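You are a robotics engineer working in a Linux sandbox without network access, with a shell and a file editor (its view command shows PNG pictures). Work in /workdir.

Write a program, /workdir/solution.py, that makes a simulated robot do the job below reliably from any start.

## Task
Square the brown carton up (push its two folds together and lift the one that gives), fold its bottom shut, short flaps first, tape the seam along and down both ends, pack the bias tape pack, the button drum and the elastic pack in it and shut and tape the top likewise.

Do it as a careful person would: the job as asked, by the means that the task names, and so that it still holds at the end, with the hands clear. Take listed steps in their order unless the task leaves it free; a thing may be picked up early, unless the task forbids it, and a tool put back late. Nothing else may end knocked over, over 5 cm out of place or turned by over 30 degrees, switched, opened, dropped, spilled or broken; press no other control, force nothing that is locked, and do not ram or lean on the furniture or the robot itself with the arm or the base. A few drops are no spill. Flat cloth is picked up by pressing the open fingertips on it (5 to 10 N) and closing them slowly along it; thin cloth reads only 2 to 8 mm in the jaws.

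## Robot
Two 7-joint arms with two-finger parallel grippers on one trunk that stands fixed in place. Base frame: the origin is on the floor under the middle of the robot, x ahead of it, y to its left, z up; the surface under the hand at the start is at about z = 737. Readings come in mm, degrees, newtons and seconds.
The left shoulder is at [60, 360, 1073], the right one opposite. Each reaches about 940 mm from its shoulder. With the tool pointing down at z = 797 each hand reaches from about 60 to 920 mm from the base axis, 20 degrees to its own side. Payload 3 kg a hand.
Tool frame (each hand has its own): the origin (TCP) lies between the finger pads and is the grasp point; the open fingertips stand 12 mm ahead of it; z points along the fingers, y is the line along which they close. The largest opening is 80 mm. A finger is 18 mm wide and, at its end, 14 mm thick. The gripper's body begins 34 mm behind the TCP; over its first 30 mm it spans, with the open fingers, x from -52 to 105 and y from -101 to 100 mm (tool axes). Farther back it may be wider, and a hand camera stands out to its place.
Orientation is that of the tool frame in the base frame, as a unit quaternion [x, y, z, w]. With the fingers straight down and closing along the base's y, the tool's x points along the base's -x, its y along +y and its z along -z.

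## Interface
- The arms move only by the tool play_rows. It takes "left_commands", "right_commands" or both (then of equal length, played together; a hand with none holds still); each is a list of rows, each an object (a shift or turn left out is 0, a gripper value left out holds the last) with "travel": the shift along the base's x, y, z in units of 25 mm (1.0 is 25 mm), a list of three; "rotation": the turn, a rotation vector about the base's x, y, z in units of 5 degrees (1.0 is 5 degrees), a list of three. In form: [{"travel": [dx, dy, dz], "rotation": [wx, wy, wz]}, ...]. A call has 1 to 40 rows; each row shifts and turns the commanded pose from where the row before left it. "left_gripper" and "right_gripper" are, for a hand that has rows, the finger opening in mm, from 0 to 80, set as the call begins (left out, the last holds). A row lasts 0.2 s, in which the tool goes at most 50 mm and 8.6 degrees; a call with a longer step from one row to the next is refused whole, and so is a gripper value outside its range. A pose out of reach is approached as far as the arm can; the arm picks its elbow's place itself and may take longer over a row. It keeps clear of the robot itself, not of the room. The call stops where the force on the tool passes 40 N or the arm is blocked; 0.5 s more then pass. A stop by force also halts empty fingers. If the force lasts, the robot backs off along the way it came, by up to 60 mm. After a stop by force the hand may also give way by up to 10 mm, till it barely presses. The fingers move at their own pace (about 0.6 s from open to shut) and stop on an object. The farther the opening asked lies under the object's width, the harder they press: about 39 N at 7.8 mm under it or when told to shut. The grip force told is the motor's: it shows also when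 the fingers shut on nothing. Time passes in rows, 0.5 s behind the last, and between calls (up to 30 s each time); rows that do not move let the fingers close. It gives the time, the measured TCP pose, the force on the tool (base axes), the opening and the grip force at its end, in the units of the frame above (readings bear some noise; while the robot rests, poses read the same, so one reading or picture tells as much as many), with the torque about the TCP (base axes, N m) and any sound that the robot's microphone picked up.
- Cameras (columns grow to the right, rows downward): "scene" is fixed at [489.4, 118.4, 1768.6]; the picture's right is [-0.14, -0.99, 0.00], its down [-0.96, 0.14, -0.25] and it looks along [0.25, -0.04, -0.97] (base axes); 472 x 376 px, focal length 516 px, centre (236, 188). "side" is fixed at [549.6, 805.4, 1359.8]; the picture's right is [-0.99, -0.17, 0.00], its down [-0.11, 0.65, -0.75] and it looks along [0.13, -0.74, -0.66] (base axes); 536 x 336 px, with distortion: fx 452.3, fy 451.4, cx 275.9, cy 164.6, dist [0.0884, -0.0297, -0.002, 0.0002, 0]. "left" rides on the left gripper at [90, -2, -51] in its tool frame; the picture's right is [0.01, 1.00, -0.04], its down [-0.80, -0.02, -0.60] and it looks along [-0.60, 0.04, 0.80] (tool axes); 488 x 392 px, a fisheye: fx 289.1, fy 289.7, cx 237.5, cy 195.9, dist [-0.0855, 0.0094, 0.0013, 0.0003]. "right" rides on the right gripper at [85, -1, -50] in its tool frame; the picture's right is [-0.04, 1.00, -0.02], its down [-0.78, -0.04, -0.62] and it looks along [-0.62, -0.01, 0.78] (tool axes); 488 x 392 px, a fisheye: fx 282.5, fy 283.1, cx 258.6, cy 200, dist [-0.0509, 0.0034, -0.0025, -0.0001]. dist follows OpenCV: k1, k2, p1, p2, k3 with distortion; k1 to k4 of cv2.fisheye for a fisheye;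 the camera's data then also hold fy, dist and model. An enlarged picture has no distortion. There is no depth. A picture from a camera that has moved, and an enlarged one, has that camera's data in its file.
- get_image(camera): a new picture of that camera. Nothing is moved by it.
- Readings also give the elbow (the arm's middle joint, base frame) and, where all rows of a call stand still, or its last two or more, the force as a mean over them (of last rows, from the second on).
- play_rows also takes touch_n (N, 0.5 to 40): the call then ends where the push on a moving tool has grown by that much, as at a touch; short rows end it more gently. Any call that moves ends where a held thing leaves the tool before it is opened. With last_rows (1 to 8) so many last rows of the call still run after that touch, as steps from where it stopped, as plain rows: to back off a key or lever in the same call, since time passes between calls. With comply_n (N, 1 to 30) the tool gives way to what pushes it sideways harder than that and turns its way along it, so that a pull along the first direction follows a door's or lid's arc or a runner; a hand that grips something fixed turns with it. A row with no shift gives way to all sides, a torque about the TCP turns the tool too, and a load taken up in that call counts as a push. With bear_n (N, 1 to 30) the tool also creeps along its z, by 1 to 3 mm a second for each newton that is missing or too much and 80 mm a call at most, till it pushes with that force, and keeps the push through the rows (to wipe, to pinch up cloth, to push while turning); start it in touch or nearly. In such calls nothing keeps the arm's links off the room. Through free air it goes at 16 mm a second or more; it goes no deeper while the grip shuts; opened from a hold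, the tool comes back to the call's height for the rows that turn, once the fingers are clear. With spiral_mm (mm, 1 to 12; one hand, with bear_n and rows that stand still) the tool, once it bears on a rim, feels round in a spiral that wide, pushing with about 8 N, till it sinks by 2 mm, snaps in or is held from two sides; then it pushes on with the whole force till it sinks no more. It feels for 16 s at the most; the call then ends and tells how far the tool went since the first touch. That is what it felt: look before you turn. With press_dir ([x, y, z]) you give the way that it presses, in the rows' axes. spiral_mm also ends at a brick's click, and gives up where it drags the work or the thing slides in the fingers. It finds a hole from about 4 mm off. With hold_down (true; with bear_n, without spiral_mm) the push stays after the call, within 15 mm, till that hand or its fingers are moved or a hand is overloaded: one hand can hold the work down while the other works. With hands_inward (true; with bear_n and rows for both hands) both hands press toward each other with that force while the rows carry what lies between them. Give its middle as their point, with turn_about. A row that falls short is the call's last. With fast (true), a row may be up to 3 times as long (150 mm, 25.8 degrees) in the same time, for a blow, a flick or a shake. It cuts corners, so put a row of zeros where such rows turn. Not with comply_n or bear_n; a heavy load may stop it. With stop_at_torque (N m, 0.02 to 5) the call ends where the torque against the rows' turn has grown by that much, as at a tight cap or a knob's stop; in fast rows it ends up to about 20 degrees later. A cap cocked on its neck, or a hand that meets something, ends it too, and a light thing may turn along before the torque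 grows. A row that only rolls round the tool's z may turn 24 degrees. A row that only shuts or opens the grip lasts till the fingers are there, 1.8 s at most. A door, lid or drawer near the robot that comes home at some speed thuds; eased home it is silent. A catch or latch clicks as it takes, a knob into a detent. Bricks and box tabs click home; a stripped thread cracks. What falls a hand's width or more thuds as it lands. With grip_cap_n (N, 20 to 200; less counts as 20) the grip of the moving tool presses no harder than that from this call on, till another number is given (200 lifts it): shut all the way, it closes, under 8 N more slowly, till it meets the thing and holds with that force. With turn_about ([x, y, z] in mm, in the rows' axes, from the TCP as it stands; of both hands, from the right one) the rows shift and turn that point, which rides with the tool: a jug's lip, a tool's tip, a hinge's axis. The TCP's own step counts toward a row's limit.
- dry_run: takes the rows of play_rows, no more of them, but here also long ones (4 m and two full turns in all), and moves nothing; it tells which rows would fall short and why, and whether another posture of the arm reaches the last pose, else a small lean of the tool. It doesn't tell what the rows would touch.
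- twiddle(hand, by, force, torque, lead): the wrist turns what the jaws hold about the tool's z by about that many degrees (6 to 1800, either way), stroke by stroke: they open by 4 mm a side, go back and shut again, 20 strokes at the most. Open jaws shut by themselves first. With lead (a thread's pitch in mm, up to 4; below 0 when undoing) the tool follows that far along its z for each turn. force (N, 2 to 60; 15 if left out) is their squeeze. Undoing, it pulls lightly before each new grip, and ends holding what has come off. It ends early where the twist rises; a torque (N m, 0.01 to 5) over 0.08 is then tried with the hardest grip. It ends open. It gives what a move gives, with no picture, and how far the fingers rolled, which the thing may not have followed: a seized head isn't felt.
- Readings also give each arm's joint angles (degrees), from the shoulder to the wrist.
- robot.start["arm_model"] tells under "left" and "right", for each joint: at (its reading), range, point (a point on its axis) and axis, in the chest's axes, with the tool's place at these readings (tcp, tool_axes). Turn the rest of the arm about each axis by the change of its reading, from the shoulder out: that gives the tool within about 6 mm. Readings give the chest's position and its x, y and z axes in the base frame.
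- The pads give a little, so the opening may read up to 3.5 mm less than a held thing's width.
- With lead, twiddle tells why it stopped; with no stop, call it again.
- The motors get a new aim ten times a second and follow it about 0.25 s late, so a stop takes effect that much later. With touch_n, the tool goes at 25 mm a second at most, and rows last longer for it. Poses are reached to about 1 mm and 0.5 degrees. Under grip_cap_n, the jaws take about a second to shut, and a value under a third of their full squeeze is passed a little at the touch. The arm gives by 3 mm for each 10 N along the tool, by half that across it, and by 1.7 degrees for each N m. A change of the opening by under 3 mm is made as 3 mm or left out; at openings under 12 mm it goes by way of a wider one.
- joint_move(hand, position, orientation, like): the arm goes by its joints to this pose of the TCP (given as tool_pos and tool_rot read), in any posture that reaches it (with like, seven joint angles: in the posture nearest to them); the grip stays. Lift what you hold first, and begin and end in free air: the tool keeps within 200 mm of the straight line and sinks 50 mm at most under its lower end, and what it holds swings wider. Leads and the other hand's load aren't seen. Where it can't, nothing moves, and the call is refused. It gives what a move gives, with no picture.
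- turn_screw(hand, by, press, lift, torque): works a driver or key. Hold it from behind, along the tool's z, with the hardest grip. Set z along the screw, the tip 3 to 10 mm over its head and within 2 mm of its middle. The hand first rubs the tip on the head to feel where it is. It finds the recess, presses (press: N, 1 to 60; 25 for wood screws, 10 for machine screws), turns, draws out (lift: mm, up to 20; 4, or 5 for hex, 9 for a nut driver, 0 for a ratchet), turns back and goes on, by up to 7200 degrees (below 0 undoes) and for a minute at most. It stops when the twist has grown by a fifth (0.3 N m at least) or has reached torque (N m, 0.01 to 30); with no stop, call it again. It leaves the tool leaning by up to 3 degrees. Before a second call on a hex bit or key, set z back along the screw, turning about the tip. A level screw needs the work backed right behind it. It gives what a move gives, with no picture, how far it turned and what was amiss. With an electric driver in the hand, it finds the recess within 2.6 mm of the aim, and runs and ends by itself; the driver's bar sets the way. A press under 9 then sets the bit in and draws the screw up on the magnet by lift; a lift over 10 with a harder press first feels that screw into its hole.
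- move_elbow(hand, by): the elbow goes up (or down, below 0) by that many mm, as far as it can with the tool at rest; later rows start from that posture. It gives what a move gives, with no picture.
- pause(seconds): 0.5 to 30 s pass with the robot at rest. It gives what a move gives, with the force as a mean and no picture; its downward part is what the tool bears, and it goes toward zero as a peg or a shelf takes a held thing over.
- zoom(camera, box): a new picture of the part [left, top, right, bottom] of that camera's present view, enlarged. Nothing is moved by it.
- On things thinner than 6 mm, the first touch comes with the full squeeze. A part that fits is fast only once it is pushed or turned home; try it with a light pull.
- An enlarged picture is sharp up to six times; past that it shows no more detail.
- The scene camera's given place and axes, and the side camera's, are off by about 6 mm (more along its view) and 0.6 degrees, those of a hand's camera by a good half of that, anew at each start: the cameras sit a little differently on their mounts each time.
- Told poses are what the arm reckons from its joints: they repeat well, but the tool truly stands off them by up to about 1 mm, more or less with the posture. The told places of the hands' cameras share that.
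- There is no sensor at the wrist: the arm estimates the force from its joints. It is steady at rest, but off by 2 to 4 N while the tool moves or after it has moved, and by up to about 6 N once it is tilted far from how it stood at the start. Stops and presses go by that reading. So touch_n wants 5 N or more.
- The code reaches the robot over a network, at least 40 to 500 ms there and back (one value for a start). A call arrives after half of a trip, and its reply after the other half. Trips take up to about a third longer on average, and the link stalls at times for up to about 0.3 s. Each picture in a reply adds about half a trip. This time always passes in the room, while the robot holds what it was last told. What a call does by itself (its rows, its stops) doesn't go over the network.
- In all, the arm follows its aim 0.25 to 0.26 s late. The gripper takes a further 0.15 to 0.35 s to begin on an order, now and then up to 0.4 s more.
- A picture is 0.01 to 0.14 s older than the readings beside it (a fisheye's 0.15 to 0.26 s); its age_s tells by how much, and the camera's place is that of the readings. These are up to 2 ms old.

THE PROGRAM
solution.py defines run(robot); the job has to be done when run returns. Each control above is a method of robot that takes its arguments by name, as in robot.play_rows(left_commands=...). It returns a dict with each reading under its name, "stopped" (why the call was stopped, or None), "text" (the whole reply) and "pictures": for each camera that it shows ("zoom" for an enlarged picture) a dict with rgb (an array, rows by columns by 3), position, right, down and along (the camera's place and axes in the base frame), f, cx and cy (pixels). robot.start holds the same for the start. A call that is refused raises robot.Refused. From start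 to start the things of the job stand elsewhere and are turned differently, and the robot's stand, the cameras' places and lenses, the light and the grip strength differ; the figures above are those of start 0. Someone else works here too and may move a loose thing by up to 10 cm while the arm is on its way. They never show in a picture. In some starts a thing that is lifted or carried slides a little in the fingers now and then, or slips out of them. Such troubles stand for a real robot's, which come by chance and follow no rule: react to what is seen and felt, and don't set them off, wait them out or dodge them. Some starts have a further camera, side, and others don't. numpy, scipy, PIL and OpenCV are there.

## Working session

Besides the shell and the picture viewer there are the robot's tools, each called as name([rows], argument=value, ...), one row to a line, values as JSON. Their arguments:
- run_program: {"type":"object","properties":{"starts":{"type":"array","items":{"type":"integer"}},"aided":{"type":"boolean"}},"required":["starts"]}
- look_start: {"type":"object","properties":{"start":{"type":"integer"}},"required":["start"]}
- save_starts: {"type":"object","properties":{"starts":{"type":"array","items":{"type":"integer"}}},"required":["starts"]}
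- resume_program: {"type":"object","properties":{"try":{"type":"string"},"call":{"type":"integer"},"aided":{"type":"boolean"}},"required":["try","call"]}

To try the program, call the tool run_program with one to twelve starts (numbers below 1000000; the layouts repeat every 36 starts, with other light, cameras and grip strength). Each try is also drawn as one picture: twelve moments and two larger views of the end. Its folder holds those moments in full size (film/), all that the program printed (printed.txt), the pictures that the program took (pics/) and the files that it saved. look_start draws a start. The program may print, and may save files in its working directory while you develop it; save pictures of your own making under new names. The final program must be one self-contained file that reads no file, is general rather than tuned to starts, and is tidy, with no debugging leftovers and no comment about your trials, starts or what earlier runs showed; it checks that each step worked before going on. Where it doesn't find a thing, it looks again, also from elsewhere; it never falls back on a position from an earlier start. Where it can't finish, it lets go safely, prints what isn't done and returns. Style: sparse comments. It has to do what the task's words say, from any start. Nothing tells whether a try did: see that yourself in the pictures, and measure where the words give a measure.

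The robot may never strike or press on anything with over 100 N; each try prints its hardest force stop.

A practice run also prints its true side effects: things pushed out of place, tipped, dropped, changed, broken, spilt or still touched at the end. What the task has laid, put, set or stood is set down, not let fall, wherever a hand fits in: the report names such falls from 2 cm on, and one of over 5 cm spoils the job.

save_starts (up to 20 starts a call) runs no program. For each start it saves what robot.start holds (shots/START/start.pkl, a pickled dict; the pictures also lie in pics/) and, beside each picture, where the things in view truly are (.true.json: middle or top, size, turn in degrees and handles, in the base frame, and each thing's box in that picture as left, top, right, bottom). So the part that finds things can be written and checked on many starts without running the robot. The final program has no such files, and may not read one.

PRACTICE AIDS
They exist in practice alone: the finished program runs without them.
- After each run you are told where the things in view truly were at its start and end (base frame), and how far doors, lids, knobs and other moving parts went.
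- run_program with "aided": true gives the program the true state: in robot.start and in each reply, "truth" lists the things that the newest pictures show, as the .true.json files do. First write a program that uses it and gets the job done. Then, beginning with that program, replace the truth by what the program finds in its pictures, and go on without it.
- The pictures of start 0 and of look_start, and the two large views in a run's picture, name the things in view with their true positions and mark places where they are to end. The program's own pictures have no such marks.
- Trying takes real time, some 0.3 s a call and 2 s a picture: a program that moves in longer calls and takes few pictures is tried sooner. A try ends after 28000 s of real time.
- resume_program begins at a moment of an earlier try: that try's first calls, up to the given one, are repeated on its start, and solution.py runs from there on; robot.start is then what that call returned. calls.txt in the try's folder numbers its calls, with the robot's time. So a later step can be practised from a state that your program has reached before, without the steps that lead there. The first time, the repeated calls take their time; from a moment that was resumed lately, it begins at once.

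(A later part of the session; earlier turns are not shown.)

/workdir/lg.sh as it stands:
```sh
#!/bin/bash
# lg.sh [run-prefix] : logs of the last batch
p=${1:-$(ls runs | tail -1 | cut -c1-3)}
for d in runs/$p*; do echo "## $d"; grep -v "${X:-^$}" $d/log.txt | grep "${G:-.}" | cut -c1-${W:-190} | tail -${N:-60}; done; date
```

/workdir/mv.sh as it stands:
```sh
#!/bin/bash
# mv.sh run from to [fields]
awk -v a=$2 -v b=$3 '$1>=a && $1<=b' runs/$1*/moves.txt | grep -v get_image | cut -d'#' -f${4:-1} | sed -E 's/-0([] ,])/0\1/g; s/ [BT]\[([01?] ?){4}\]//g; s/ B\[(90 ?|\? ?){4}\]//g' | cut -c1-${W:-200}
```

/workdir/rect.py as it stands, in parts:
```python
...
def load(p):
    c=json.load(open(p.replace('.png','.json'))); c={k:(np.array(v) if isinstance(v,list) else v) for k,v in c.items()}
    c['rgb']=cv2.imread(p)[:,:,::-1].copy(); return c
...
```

run_program(starts=[41,44,47,53], aided=true)

```text
start 41: the program ran to its end; ended at 677 s after 304 calls; force stops 0; side effects: post carton back bottom is still touched; post carton front bottom is still touched; picture: runs/085_start41/film.png
truly, at the start (base frame, mm): brown carton middle [665.0, 221.0, 743.0], turned -74.0 degrees; bias tape pack middle [756.0, -217.0, 767.0], turned -15.0 degrees; brown carton inside top [622.0, 208.0, 819.0], turned -74.0 degrees; button drum middle [733.0, -135.0, 766.0], turned -81.0 degrees; elastic pack middle [833.0, -148.0, 766.0], turned 102.0 degrees; brown carton left bottom flap middle [574.0, 231.0, 749.0], turned to 0.0 degrees (shut 90.0, open 0.0); brown carton front bottom flap middle [580.0, 196.0, 743.0], turned to 0.0 degrees (shut 90.0, open 0.0); brown carton left wall middle [655.0, 254.0, 749.0], turned to 2.0 degrees (shut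 90.0, open 0.0); order board middle [777.0, -177.0, 746.0], turned -89.0 degrees; brown carton right bottom flap middle [634.0, 19.0, 745.0], turned to -0.0 degrees (shut 90.0, open 0.0); brown carton back bottom flap middle [621.0, 52.0, 752.0], turned to 0.0 degrees (shut 90.0, open 0.0); brown carton left top flap middle [737.0, 278.0, 749.0], turned to 0.0 degrees (shut 90.0, open 0.0)
truly, at the end (base frame, mm): brown carton middle [569.0, 29.0, 867.0], turned 15.0 degrees; bias tape pack middle [756.0, -217.0, 767.0], turned -15.0 degrees; brown carton inside top [549.0, 103.0, 912.0], turned 15.0 degrees; button drum middle [733.0, -135.0, 766.0], turned -81.0 degrees; elastic pack middle [833.0, -148.0, 766.0], turned 102.0 degrees; brown carton right bottom flap middle [623.0, 124.0, 914.0], turned to 90.0 degrees (shut 90.0, open 0.0); brown carton back bottom flap middle [546.0, 142.0, 918.0], turned to 90.3 degrees (shut 90.0, open 0.0); brown carton front bottom flap middle [559.0, 65.0, 918.0], turned to 90.3 degrees (shut 90.0, open 0.0); brown carton right wall middle [661.0, 132.0, 867.0], turned to 87.4 degrees (shut 90.0, open 0.0); brown carton back wall middle [536.0, 179.0, 867.0], turned to 92.6 degrees (shut 90.0, open 0.0); brown carton left bottom flap middle [482.0, 83.0, 914.0], turned to 90.0 degrees (shut 90.0, open 0.0); brown carton right top flap middle [661.0, 132.0, 782.0], turned to -0.0 degrees (shut 90.0, open 0.0); brown carton left wall middle [444.0, 75.0, 867.0], turned to 87.4 degrees (shut 90.0, open 0.0); brown carton back top flap middle [536.0, 178.0, 779.0], turned to 0.8 degrees (shut 90.0, open 0.0); brown carton front top flap middle [569.0, 29.0, 779.0], turned to 0.7 degrees (shut 90.0, open 0.0); red tape gun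 middle [692.0, 327.0, 790.0], turned 166.0 degrees
truly, parts that move: brown carton left bottom flap turns from 90 (shut) to 0 (open) degrees: 0 at the start, 0 to 99.6 on the way, 90 at the end; brown carton front bottom flap turns from 90 (shut) to 0 (open) degrees: 0 at the start, -0.5 to 90.3 on the way, 90.3 at the end; brown carton left wall turns from 90 (shut) to 0 (open) degrees: 2 at the start, 2 to 90.8 on the way, 87.4 at the end; brown carton right bottom flap turns from 90 (shut) to 0 (open) degrees: -0 at the start, -0 to 90.6 on the way, 90 at the end; brown carton back bottom flap turns from 90 (shut) to 0 (open) degrees: 0 at the start, -1.5 to 90.3 on the way, 90.3 at the end; brown carton left top flap turns from 90 (shut) to 0 (open) degrees: 0 at the start, 0 to 0 on the way, 0 at the end; brown carton back wall turns from 90 (shut) to 0 (open) degrees: 178 at the start, 89.2 to 178 on the way, 92.6 at the end; brown carton front top flap turns from 90 (shut) to 0 (open) degrees: 0 at the start, -2.1 to 3.1 on the way, 0.7 at the end

start 44: the program ran to its end; ended at 604 s after 298 calls; force stops 1, the hardest at 63 N; side effects: post carton back bottom is still touched; post carton front bottom is still touched; picture: runs/085_start44/film.png
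truly, at the start (base frame, mm): bias tape pack middle [611.0, -93.0, 761.0], turned -155.0 degrees; brown carton inside top [593.0, 324.0, 814.0], turned -173.0 degrees; button drum middle [545.0, -29.0, 762.0], turned -135.0 degrees; elastic pack middle [642.0, 4.0, 760.0], turned 15.0 degrees; brown carton back bottom flap middle [439.0, 349.0, 746.0], turned to 0.0 degrees (shut 90.0, open 0.0); brown carton right bottom flap middle [404.0, 340.0, 739.0], turned to -0.0 degrees (shut 90.0, open 0.0); brown carton front bottom flap middle [587.0, 367.0, 737.0], turned to 0.0 degrees (shut 90.0, open 0.0); order board middle [609.0, -54.0, 741.0], turned -71.0 degrees; red tape gun middle [594.0, 606.0, 764.0], turned -13.0 degrees; brown carton left bottom flap middle [623.0, 368.0, 743.0], turned to 0.0 degrees (shut 90.0, open 0.0); brown carton back wall middle [450.0, 261.0, 746.0], turned to 178.0 degrees (shut 90.0, open 0.0); brown carton left wall middle [633.0, 284.0, 743.0], turned to 2.0 degrees (shut 90.0, open 0.0); brown carton back top flap middle [461.0, 172.0, 746.0], turned to 0.0 degrees (shut 90.0, open 0.0); brown carton front top flap middle [610.0, 191.0, 737.0], turned to 0.0 degrees (shut 90.0, open 0.0); brown carton left top flap middle [644.0, 199.0, 743.0], turned to 0.0 degrees (shut 90.0, open 0.0); small yellow t-shirt middle [749.0, -293.0, 787.0], its own corners (two of the hem, then the upper outer ends) [[790.0, -360.0, 756.0], [749.0, -300.0, 756.0], [813.0, -203.0, 756.0], [707.0, -377.0, 756.0]], the middle of its top edge [730.0, -208.0, 760.0], 20% lying open
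truly, at the end (base frame, mm): brown carton middle [555.0, 77.0, 862.0], turned 13.0 degrees; bias tape pack middle [618.0, -94.0, 761.0], turned -157.0 degrees; brown carton inside top [537.0, 152.0, 906.0], turned 13.0 degrees; button drum middle [554.0, -29.0, 762.0], turned -136.0 degrees; elastic pack middle [652.0, 2.0, 760.0], turned 14.0 degrees; brown carton right bottom flap middle [612.0, 171.0, 908.0], turned to 90.0 degrees (shut 90.0, open 0.0); brown carton back bottom flap middle [535.0, 191.0, 912.0], turned to 90.3 degrees (shut 90.0, open 0.0); brown carton front bottom flap middle [546.0, 114.0, 912.0], turned to 90.3 degrees (shut 90.0, open 0.0); brown carton right wall middle [649.0, 178.0, 862.0], turned to 87.5 degrees (shut 90.0, open 0.0); brown carton back wall middle [526.0, 228.0, 862.0], turned to 92.5 degrees (shut 90.0, open 0.0); brown carton left bottom flap middle [469.0, 135.0, 908.0], turned to 90.0 degrees (shut 90.0, open 0.0); brown carton right top flap middle [649.0, 178.0, 777.0], turned to -0.1 degrees (shut 90.0, open 0.0); red tape gun middle [655.0, 385.0, 784.0], turned 164.0 degrees; brown carton left wall middle [431.0, 128.0, 862.0], turned to 87.5 degrees (shut 90.0, open 0.0); brown carton back top flap middle [526.0, 229.0, 773.0], turned to -1.1 degrees (shut 90.0, open 0.0); brown carton front top flap middle [554.0, 79.0, 773.0], turned to 2.3 degrees (shut 90.0, open 0.0)
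truly, parts that move: brown carton back bottom flap turns from 90 (shut) to 0 (open) degrees: 0 at the start, 0 to 90.3 on the way, 90.3 at the end; brown carton right bottom flap turns from 90 (shut) to 0 (open) degrees: -0 at the start, -0 to 90.9 on the way, 90 at the end; brown carton front bottom flap turns from 90 (shut) to 0 (open) degrees: 0 at the start, -0.2 to 90.3 on the way, 90.3 at the end; brown carton left bottom flap turns from 90 (shut) to 0 (open) degrees: 0 at the start, 0 to 99.8 on the way, 90 at the end; brown carton back wall turns from 90 (shut) to 0 (open) degrees: 178 at the start, 89.5 to 178 on the way, 92.5 at the end; brown carton left wall turns from 90 (shut) to 0 (open) degrees: 2 at the start, 2 to 90.5 on the way, 87.5 at the end; brown carton back top flap turns from 90 (shut) to 0 (open) degrees: 0 at the start, -1.2 to 3.8 on the way, -1.1 at the end; brown carton front top flap turns from 90 (shut) to 0 (open) degrees: 0 at the start, -2.1 to 2.7 on the way, 2.3 at the end

start 47: the program ran to its end; ended at 423 s after 182 calls; force stops 0; side effects: tape gun on the floor; post carton back bottom is still touched; post carton front bottom is still touched; picture: runs/085_start47/film.png
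truly, at the start (base frame, mm): brown carton middle [683.0, 298.0, 747.0], turned -94.0 degrees; bias tape pack middle [836.0, -50.0, 772.0], turned 100.0 degrees; brown carton inside top [638.0, 301.0, 823.0], turned -94.0 degrees; button drum middle [892.0, -105.0, 773.0], turned 38.0 degrees; elastic pack middle [774.0, -104.0, 771.0], turned -64.0 degrees; brown carton left bottom flap middle [601.0, 339.0, 753.0], turned to 0.0 degrees (shut 90.0, open 0.0); brown carton front bottom flap middle [594.0, 304.0, 747.0], turned to 0.0 degrees (shut 90.0, open 0.0); small yellow t-shirt middle [725.0, -335.0, 798.0], its own corners (two of the hem, then the upper outer ends) [[731.0, -414.0, 767.0], [721.0, -342.0, 767.0], [823.0, -285.0, 767.0], [649.0, -390.0, 767.0]], the middle of its top edge [748.0, -251.0, 771.0], 21% lying open
truly, at the end (base frame, mm): brown carton middle [568.0, 30.0, 871.0], turned 15.0 degrees; bias tape pack middle [836.0, -50.0, 772.0], turned 100.0 degrees; brown carton inside top [549.0, 104.0, 916.0], turned 15.0 degrees; button drum middle [892.0, -105.0, 773.0], turned 38.0 degrees; elastic pack middle [774.0, -104.0, 771.0], turned -64.0 degrees; brown carton right bottom flap middle [623.0, 126.0, 918.0], turned to 90.0 degrees (shut 90.0, open 0.0); brown carton back bottom flap middle [545.0, 143.0, 922.0], turned to 90.3 degrees (shut 90.0, open 0.0); brown carton front bottom flap middle [559.0, 67.0, 922.0], turned to 90.3 degrees (shut 90.0, open 0.0); brown carton right wall middle [660.0, 134.0, 871.0], turned to 87.4 degrees (shut 90.0, open 0.0); brown carton back wall middle [535.0, 180.0, 871.0], turned to 92.6 degrees (shut 90.0, open 0.0); brown carton left bottom flap middle [481.0, 85.0, 918.0], turned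 to 90.0 degrees (shut 90.0, open 0.0); brown carton right top flap middle [660.0, 134.0, 786.0], turned to -0.0 degrees (shut 90.0, open 0.0); brown carton left wall middle [444.0, 77.0, 871.0], turned to 87.4 degrees (shut 90.0, open 0.0); brown carton back top flap middle [536.0, 179.0, 783.0], turned to 2.2 degrees (shut 90.0, open 0.0); brown carton front top flap middle [568.0, 30.0, 783.0], turned to -0.9 degrees (shut 90.0, open 0.0); brown carton left top flap middle [444.0, 77.0, 786.0], turned to 0.0 degrees (shut 90.0, open 0.0)
truly, parts that move: brown carton left bottom flap turns from 90 (shut) to 0 (open) degrees: 0 at the start, 0 to 99.5 on the way, 90 at the end; brown carton front bottom flap turns from 90 (shut) to 0 (open) degrees: 0 at the start, -0.2 to 90.3 on the way, 90.3 at the end; brown carton left wall turns from 90 (shut) to 0 (open) degrees: 2 at the start, 2 to 90.8 on the way, 87.4 at the end; brown carton back wall turns from 90 (shut) to 0 (open) degrees: 178 at the start, 89.2 to 178 on the way, 92.6 at the end; brown carton left top flap turns from 90 (shut) to 0 (open) degrees: 0 at the start, 0 to 0 on the way, 0 at the end; brown carton right bottom flap turns from 90 (shut) to 0 (open) degrees: -0 at the start, -0 to 90.9 on the way, 90 at the end; brown carton back top flap turns from 90 (shut) to 0 (open) degrees: 0 at the start, -0.7 to 4.5 on the way, 2.2 at the end; brown carton back bottom flap turns from 90 (shut) to 0 (open) degrees: 0 at the start, 0 to 90.3 on the way, 90.3 at the end

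start 53: the program ran to its end; ended at 471 s after 230 calls; force stops 0; side effects: post carton back bottom is still touched; post carton front bottom is still touched; picture: runs/085_start53/film.png
truly, at the start (base frame, mm): bias tape pack middle [488.0, -80.0, 771.0], turned -99.0 degrees; brown carton inside top [616.0, 246.0, 823.0], turned 151.0 degrees; button drum middle [594.0, -51.0, 772.0], turned 168.0 degrees; elastic pack middle [559.0, -133.0, 770.0], turned -100.0 degrees; small yellow t-shirt middle [556.0, -359.0, 796.0], its own corners (two of the hem, then the upper outer ends) [[546.0, -438.0, 766.0], [551.0, -366.0, 766.0], [662.0, -329.0, 766.0], [470.0, -400.0, 766.0]], the middle of its top edge [593.0, -281.0, 770.0], 21% lying open; order board middle [536.0, -91.0, 750.0], turned 168.0 degrees; brown carton back bottom flap middle [507.0, 358.0, 756.0], turned to 0.0 degrees (shut 90.0, open 0.0); dark willow basket middle [565.0, -364.0, 782.0], turned -10.0 degrees; brown carton back wall middle [463.0, 281.0, 756.0], turned to 178.0 degrees (shut 90.0, open 0.0); brown carton front bottom flap middle [638.0, 285.0, 747.0], turned to 0.0 degrees (shut 90.0, open 0.0); red tape gun middle [710.0, 502.0, 774.0], turned -3.0 degrees; brown carton left bottom flap middle [666.0, 264.0, 753.0], turned to 0.0 degrees (shut 90.0, open 0.0); brown carton left wall middle [625.0, 190.0, 753.0], turned to 2.0 degrees (shut 90.0, open 0.0); brown carton back top flap middle [420.0, 203.0, 756.0], turned to 0.0 degrees (shut 90.0, open 0.0); brown carton right top flap middle [391.0, 224.0, 749.0], turned to -0.0 degrees (shut 90.0, open 0.0); brown carton left top flap middle [583.0, 116.0, 753.0], turned to 0.0 degrees (shut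 90.0, open 0.0)
truly, at the end (base frame, mm): brown carton middle [556.0, 89.0, 871.0], turned 15.0 degrees; bias tape pack middle [505.0, -93.0, 771.0], turned -108.0 degrees; brown carton inside top [537.0, 163.0, 916.0], turned 15.0 degrees; button drum middle [614.0, -79.0, 772.0], turned 159.0 degrees; elastic pack middle [567.0, -156.0, 770.0], turned -109.0 degrees; brown carton right bottom flap middle [611.0, 184.0, 918.0], turned to 90.0 degrees (shut 90.0, open 0.0); brown carton back bottom flap middle [533.0, 202.0, 922.0], turned to 90.3 degrees (shut 90.0, open 0.0); brown carton front bottom flap middle [546.0, 126.0, 922.0], turned to 90.3 degrees (shut 90.0, open 0.0); brown carton right wall middle [648.0, 192.0, 871.0], turned to 87.4 degrees (shut 90.0, open 0.0); brown carton back wall middle [523.0, 239.0, 871.0], turned to 92.6 degrees (shut 90.0, open 0.0); brown carton left bottom flap middle [469.0, 144.0, 918.0], turned to 90.0 degrees (shut 90.0, open 0.0); brown carton right top flap middle [648.0, 192.0, 786.0], turned to -0.1 degrees (shut 90.0, open 0.0); brown carton left wall middle [431.0, 136.0, 871.0], turned to 87.4 degrees (shut 90.0, open 0.0); brown carton back top flap middle [524.0, 237.0, 783.0], turned to 2.7 degrees (shut 90.0, open 0.0); brown carton front top flap middle [556.0, 88.0, 783.0], turned to -0.9 degrees (shut 90.0, open 0.0); brown carton left top flap middle [432.0, 136.0, 786.0], turned to 0.3 degrees (shut 90.0, open 0.0)
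truly, parts that move: brown carton back bottom flap turns from 90 (shut) to 0 (open) degrees: 0 at the start, 0 to 90.3 on the way, 90.3 at the end; brown carton back wall turns from 90 (shut) to 0 (open) degrees: 178 at the start, 89.9 to 178 on the way, 92.6 at the end; brown carton front bottom flap turns from 90 (shut) to 0 (open) degrees: 0 at the start, -0.3 to 90.3 on the way, 90.3 at the end; brown carton left bottom flap turns from 90 (shut) to 0 (open) degrees: 0 at the start, 0 to 99.6 on the way, 90 at the end; brown carton left wall turns from 90 (shut) to 0 (open) degrees: 2 at the start, 2 to 90.1 on the way, 87.4 at the end; brown carton back top flap turns from 90 (shut) to 0 (open) degrees: 0 at the start, -1.5 to 3.6 on the way, 2.7 at the end; brown carton right top flap turns from 90 (shut) to 0 (open) degrees: -0 at the start, -0.1 to -0 on the way, -0.1 at the end; brown carton left top flap turns from 90 (shut) to 0 (open) degrees: 0 at the start, 0 to 0.4 on the way, 0.3 at the end
```

```bash
cd /workdir; X='done [0-5]\|heard: thud' W=170 ./lg.sh
```

```text
## runs/085_start41
[112 236s] DROP at 0.83
[122 253s] ACT drag_gun [151. 110.] 25 plate
[137 282s] ACT grip_gun [ 79. 206.] 25 plate
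[143 295s] RECOVERED ] box 553,104,867 y15 t90
[149 304s] SLIP the tape gun has slid in the fingers
[166 340s]   see 4 None 0.57 0.33 roller 67 0.23 roll -103
[175 356s] ACT grip_gun [-30. 305.] -15 plate
[181 370s] RECOVERED ] box 553,104,867 y15 t90
[188 386s] DROP at 2.27
[198 404s] ACT drag_gun [-15. 122.] 23 roll
[208 425s]   see 8 [437.6 316.5  21.6] 0.84 1.18 roll 22 1.04 roller 22
[212 436s]   see 9 [437.6 316.1  20.6] 0.87 1.06 roll 21 0.87 roller 20
[213 439s] ACT hoist_gun [-53. 238.] 21 roll
[221 464s] >> lay_gun stopped in row 15 (left hand): the held thing left the tool
[222 466s] STOPPED stopped in row 15 (left hand): the held thing left the tool; the commanded pose is now the measured one ['fetch_gun', 'g', 'hoist_gun', 'lay_gun', 'mov
[232 486s]   see 11 None 0.88 0.90 roll 167 0.77 roller 165
[240 507s]   see 13 None 0.88 0.89 roll 167 0.80 roller 166
[244 518s]   see 14 [756.3 310.2 166.9] 0.67 1.03 roll 167 0.80 roller 167
[248 528s]   see 15 None 0.88 0.80 roll 166 0.69 roller 165
[256 550s]   see 17 None 0.88 0.87 roll 167 0.81 roller 166
[260 560s]   see 18 [756.3 310.  167. ] 0.66 1.03 roll 167 0.80 roller 167
[264 571s]   see 19 None 0.88 0.80 roll 166 0.70 roller 165
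[272 592s]   see 21 None 0.88 0.86 roll 167 0.80 roller 166
[276 602s]   see 22 [756.2 310.2 167. ] 0.67 1.03 roll 167 0.79 roller 167
[280 613s]   see 23 None 0.88 0.80 roll 167 0.69 roller 165
[288 634s]   see 25 None 0.88 0.88 roll 167 0.80 roller 166
[296 655s]   see 27 None 0.88 0.88 roll 167 0.80 roller 166
[300 666s]   see 28 [756.  310.1 166.9] 0.67 1.02 roll 167 0.80 roller 167
[304 676s]   see 29 None 0.88 0.81 roll 166 0.69 roller 166
[304 676s] STOPPED the tape gun could not be picked up ['fetch_gun']
[304 676s] END real 1264 s
## runs/085_start44
[123 281s] DROP at 1.50
[130 292s]   see 0 [526.8 333.4  19.4] 0.89 1.24 roll 19 1.03 roller 20
[133 299s] ACT drag_gun [ 35. 181.] 19 roll
[143 318s]   see 1 [514.6 394.6  17.3] 0.90 1.11 roller 17 1.09 roll 18
[147 328s]   see 2 [513.3 393.5  17.6] 0.93 1.05 roll 18 0.84 roller 18
[148 330s] ACT hoist_gun [ 37. 242.] 18 roll
[156 355s] >> lay_gun stopped in row 15 (left hand): the force on the tool passed its limit at 63 N 
[157 356s] STOPPED stopped in row 15 (left hand): the force on the tool passed its limit at 63 N (the readings are from after the stop); the commanded pose is now the mea
[166 371s] ACT drag_gun [211. 177.] 164 roll
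[176 389s]   see 4 None 0.24 0.37 roller 111 0.37 hub 117
[180 397s] ACT drag_gun [217. 210.] 163 roll
[190 413s]   see 6 None 0.24 0.38 hub 117 0.37 roller 113
[194 420s] ACT drag_gun [217. 181.] 163 roll
[204 438s]   see 8 None 0.23 0.38 roller 113 0.37 hub 122
[208 445s] ACT drag_gun [217. 204.] 163 roll
[218 461s]   see 10 None 0.24 0.40 hub 117 0.38 roller 112
[222 468s] ACT drag_gun [217. 180.] 163 roll
[232 486s]   see 12 None 0.24 0.42 roller 109 0.39 hub 117
[236 494s] ACT drag_gun [218. 205.] 163 roll
[246 510s]   see 14 None 0.24 0.38 roller 113 0.38 hub 125
[250 517s] ACT drag_gun [217. 181.] 163 roll
[260 535s]   see 16 None 0.25 0.41 roller 109 0.39 hub 117
[264 543s] ACT drag_gun [216. 205.] 163 roll
[274 558s]   see 18 None 0.25 0.39 roller 112 0.38 hub 117
[278 566s] ACT drag_gun [215. 182.] 164 roll
[288 584s]   see 20 None 0.24 0.38 roller 113 0.38 hub 126
[292 593s] ACT drag_gun [215. 206.] 163 roll
[298 604s] STOPPED the tape gun could not be picked up ['fetch_gun']
[298 604s] END real 1071 s
## runs/085_start47
[111 265s] DROP at 2.01
[121 285s] ACT drag_gun [-10. 128.] 20 roll
[131 306s]   see 1 [470.5 336.   18.1] 0.89 1.21 roll 18 1.03 roller 18
[135 317s]   see 2 [472.9 335.1  17.3] 0.90 1.04 roll 17 0.87 roller 17
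[136 320s] ACT hoist_gun [-14. 247.] 17 roll
[150 362s]   see 3 None 0.33 0.30 roll -156 0.18 hub -201
[151 362s]   see 4 None 0.24 0.32 roll 178 0.19 roller 182
[154 370s]   see 5 None 0.34 0.28 roller 74 0.27 roll -236
[155 370s]   see 6 None 0.24 0.38 roll 166 0.17 roller 179
[158 378s]   see 7 None 0.20 0.33 roller -88 0.21 hub -98
[159 378s]   see 8 None 0.24 0.38 roll 167 0.18 roller 181
[162 385s]   see 9 None 0.24 0.21 hub -105 0.18 roll 108
[163 385s]   see 10 None 0.24 0.31 roll 182 0.16 roller 179
[163 385s] STOPPED the tape gun is not in sight ['fetch_gun', 'look_for_gun']
[169 397s]   see 11 None 0.34 0.29 roll -158 0.17 hub -201
[170 397s]   see 12 None 0.24 0.33 roll 181 0.18 roller 181
[173 405s]   see 13 None 0.34 0.28 roller 90 0.26 roll -236
[174 405s]   see 14 None 0.24 0.38 roll 167 0.18 roller 182
[177 413s]   see 15 None 0.21 0.21 roller -95 0.20 hub -97
[178 413s]   see 16 None 0.24 0.38 roll 167 0.19 roller 180
[181 421s]   see 17 None 0.23 0.21 hub -107 0.17 roll 108
[182 421s]   see 18 None 0.24 0.32 roll 182 0.16 roller 179
[182 421s] STOPPED the tape gun is not in sight ['fetch_gun', 'look_for_gun']
[182 421s] END real 747 s
## runs/085_start53
[123 266s] DROP at 0.42
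[135 286s] ACT hoist_gun [-33. 388.] 71 hub
[155 341s] ACT grip_gun [ 66. 255.] -15 plate
[161 354s] RECOVERED ] box 539,164,871 y15 t90
[166 362s] SLIP stopped in row 6 (left hand): the held thing left the tool; the commanded pose is now the measured one
[178 381s] ACT grip_gun [143. 248.] 4 plate
[184 393s] RECOVERED ] box 539,164,871 y15 t90
[191 408s] DROP at 3.71
[198 418s]   see 6 None 0.71 0.36 plate -7 0.34 roll 156
[199 418s]   see 7 None 0.74 0.77 roll 30 0.76 roller 29
[202 425s]   see 8 None 0.69 0.51 roll 53 0.37 hub 17
[203 425s]   see 9 None 0.74 0.76 roll 30 0.75 roller 28
[206 432s]   see 10 None 0.61 0.48 roller 23 0.34 roll -153
[207 432s]   see 11 None 0.74 0.78 roll 29 0.75 roller 29
[210 438s]   see 12 None 0.70 0.64 plate -25 0.47 hub -30
[211 438s]   see 13 None 0.73 0.77 roll 29 0.75 roller 29
[211 438s] STOPPED the tape gun is not in sight ['fetch_gun', 'look_for_gun']
[217 449s]   see 14 None 0.71 0.37 plate -5 0.33 roll 156
[218 449s]   see 15 None 0.74 0.77 roll 29 0.75 roller 29
[221 456s]   see 16 None 0.69 0.50 roll 54 0.32 roller 58
[222 456s]   see 17 None 0.74 0.77 roll 29 0.75 roller 29
[225 462s]   see 18 None 0.61 0.47 roller 23 0.34 roll -152
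[226 462s]   see 19 None 0.74 0.78 roll 29 0.75 roller 29
[229 469s]   see 20 None 0.70 0.67 plate -25 0.46 hub -30
[230 469s]   see 21 None 0.74 0.76 roll 29 0.74 roller 29
[230 469s] STOPPED the tape gun is not in sight ['fetch_gun', 'look_for_gun']
[230 469s] END real 872 s
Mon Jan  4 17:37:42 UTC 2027
```

```bash
cd /workdir; f(){ W=400 ./mv.sh $1 $2 $3 1,3 | sed -E 's/ R [-0-9,]+ F.*#//; s/\|.*//' | sed -E 's/tape [-0-9]+,-[0-9]+.*//'; }; f 085_start41 215 221; f 085_start44 150 156; f 085_start47 138 146; python3 - <<'E'
import pickle,numpy as np
from PIL import Image
ims=[]
for s,ii in ((41,(9,11)),(44,(2,3)),(53,(6,7,8,12))):
    d=pickle.load(open(f'runs/085_start{s}/gun.pkl','rb'))
    ims+=[np.asarray(Image.fromarray(np.asarray(d[i][1]['rgb'],np.uint8)).resize((300,240))) for i in ii]
Image.fromarray(np.vstack([np.hstack(ims[:4]),np.hstack(ims[4:])])).save('m.png')
E
```

```text
215 reach_handle L 363,289,764 F2,1,2 w55 tape 478,333,790 y22 t90 
216 hoist_gun L 363,289,764 F1,2,2 w34 tape 478,334,790 y21 t90 
217 hoist_gun L 466,328,1054 F0,-1,-4 w34 tape 487,336,919 y20 t90 
218 veer L 467,327,1121 F0,-1,-3 w34 tape 487,335,986 y20 t90 
219 veer L 467,327,1122 F0,0,-3 w34 tape 443,318,987 y-145 t90 
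220 veer L 607,343,1121 F0,0,-3 w34 tape 641,334,983 y-14 t90 
221 lay_gun L 526,366,994 F0,1,2 w11 tape 651,333,793 y166 t88 
150 reach_handle L 438,369,758 F2,-2,0 w56 tape 554,406,784 y17 t90 
151 hoist_gun L 438,369,758 F2,-2,0 w34 tape 554,406,785 y18 t90 
152 hoist_gun L 543,403,1048 F-1,2,-8 w34 tape 576,413,918 y18 t90 
153 veer L 542,402,1115 F2,0,-4 w34 tape 575,412,985 y17 t90 
154 veer L 543,402,1115 F1,2,-5 w34 tape 531,398,981 y14 t90 
155 veer L 606,391,1115 F0,-1,-6 w34 tape 637,383,980 y-14 t90 
156 lay_gun L 525,415,988 F1,0,-6 w34 tape 554,407,885 y164 t90 
138 reach_handle L 399,313,768 F1,1,0 w56 tape 514,349,794 y18 t90 
139 hoist_gun L 400,314,768 F0,1,-1 w34 tape 515,350,794 y17 t90 
140 hoist_gun L 504,346,1058 F0,3,-4 w34 tape 522,352,928 y17 t90 
141 veer L 503,346,1125 F1,2,-6 w34 tape 521,352,995 y18 t90 
142 veer L 504,346,1125 F-2,1,-4 w34 tape 479,339,997 y-167 t90 
143 veer L 608,343,1124 F0,1,-4 w34 tape 656,330,1002 y-16 t90 
144 lay_gun L 454,385,800 F-2,0,0 w34 tape 331,416,796 y160 t45 
145 lay_gun L 454,384,801 F-1,-2,0 w50 
146 lay_gun L 462,415,832 F-1,-2,1 w50 
```

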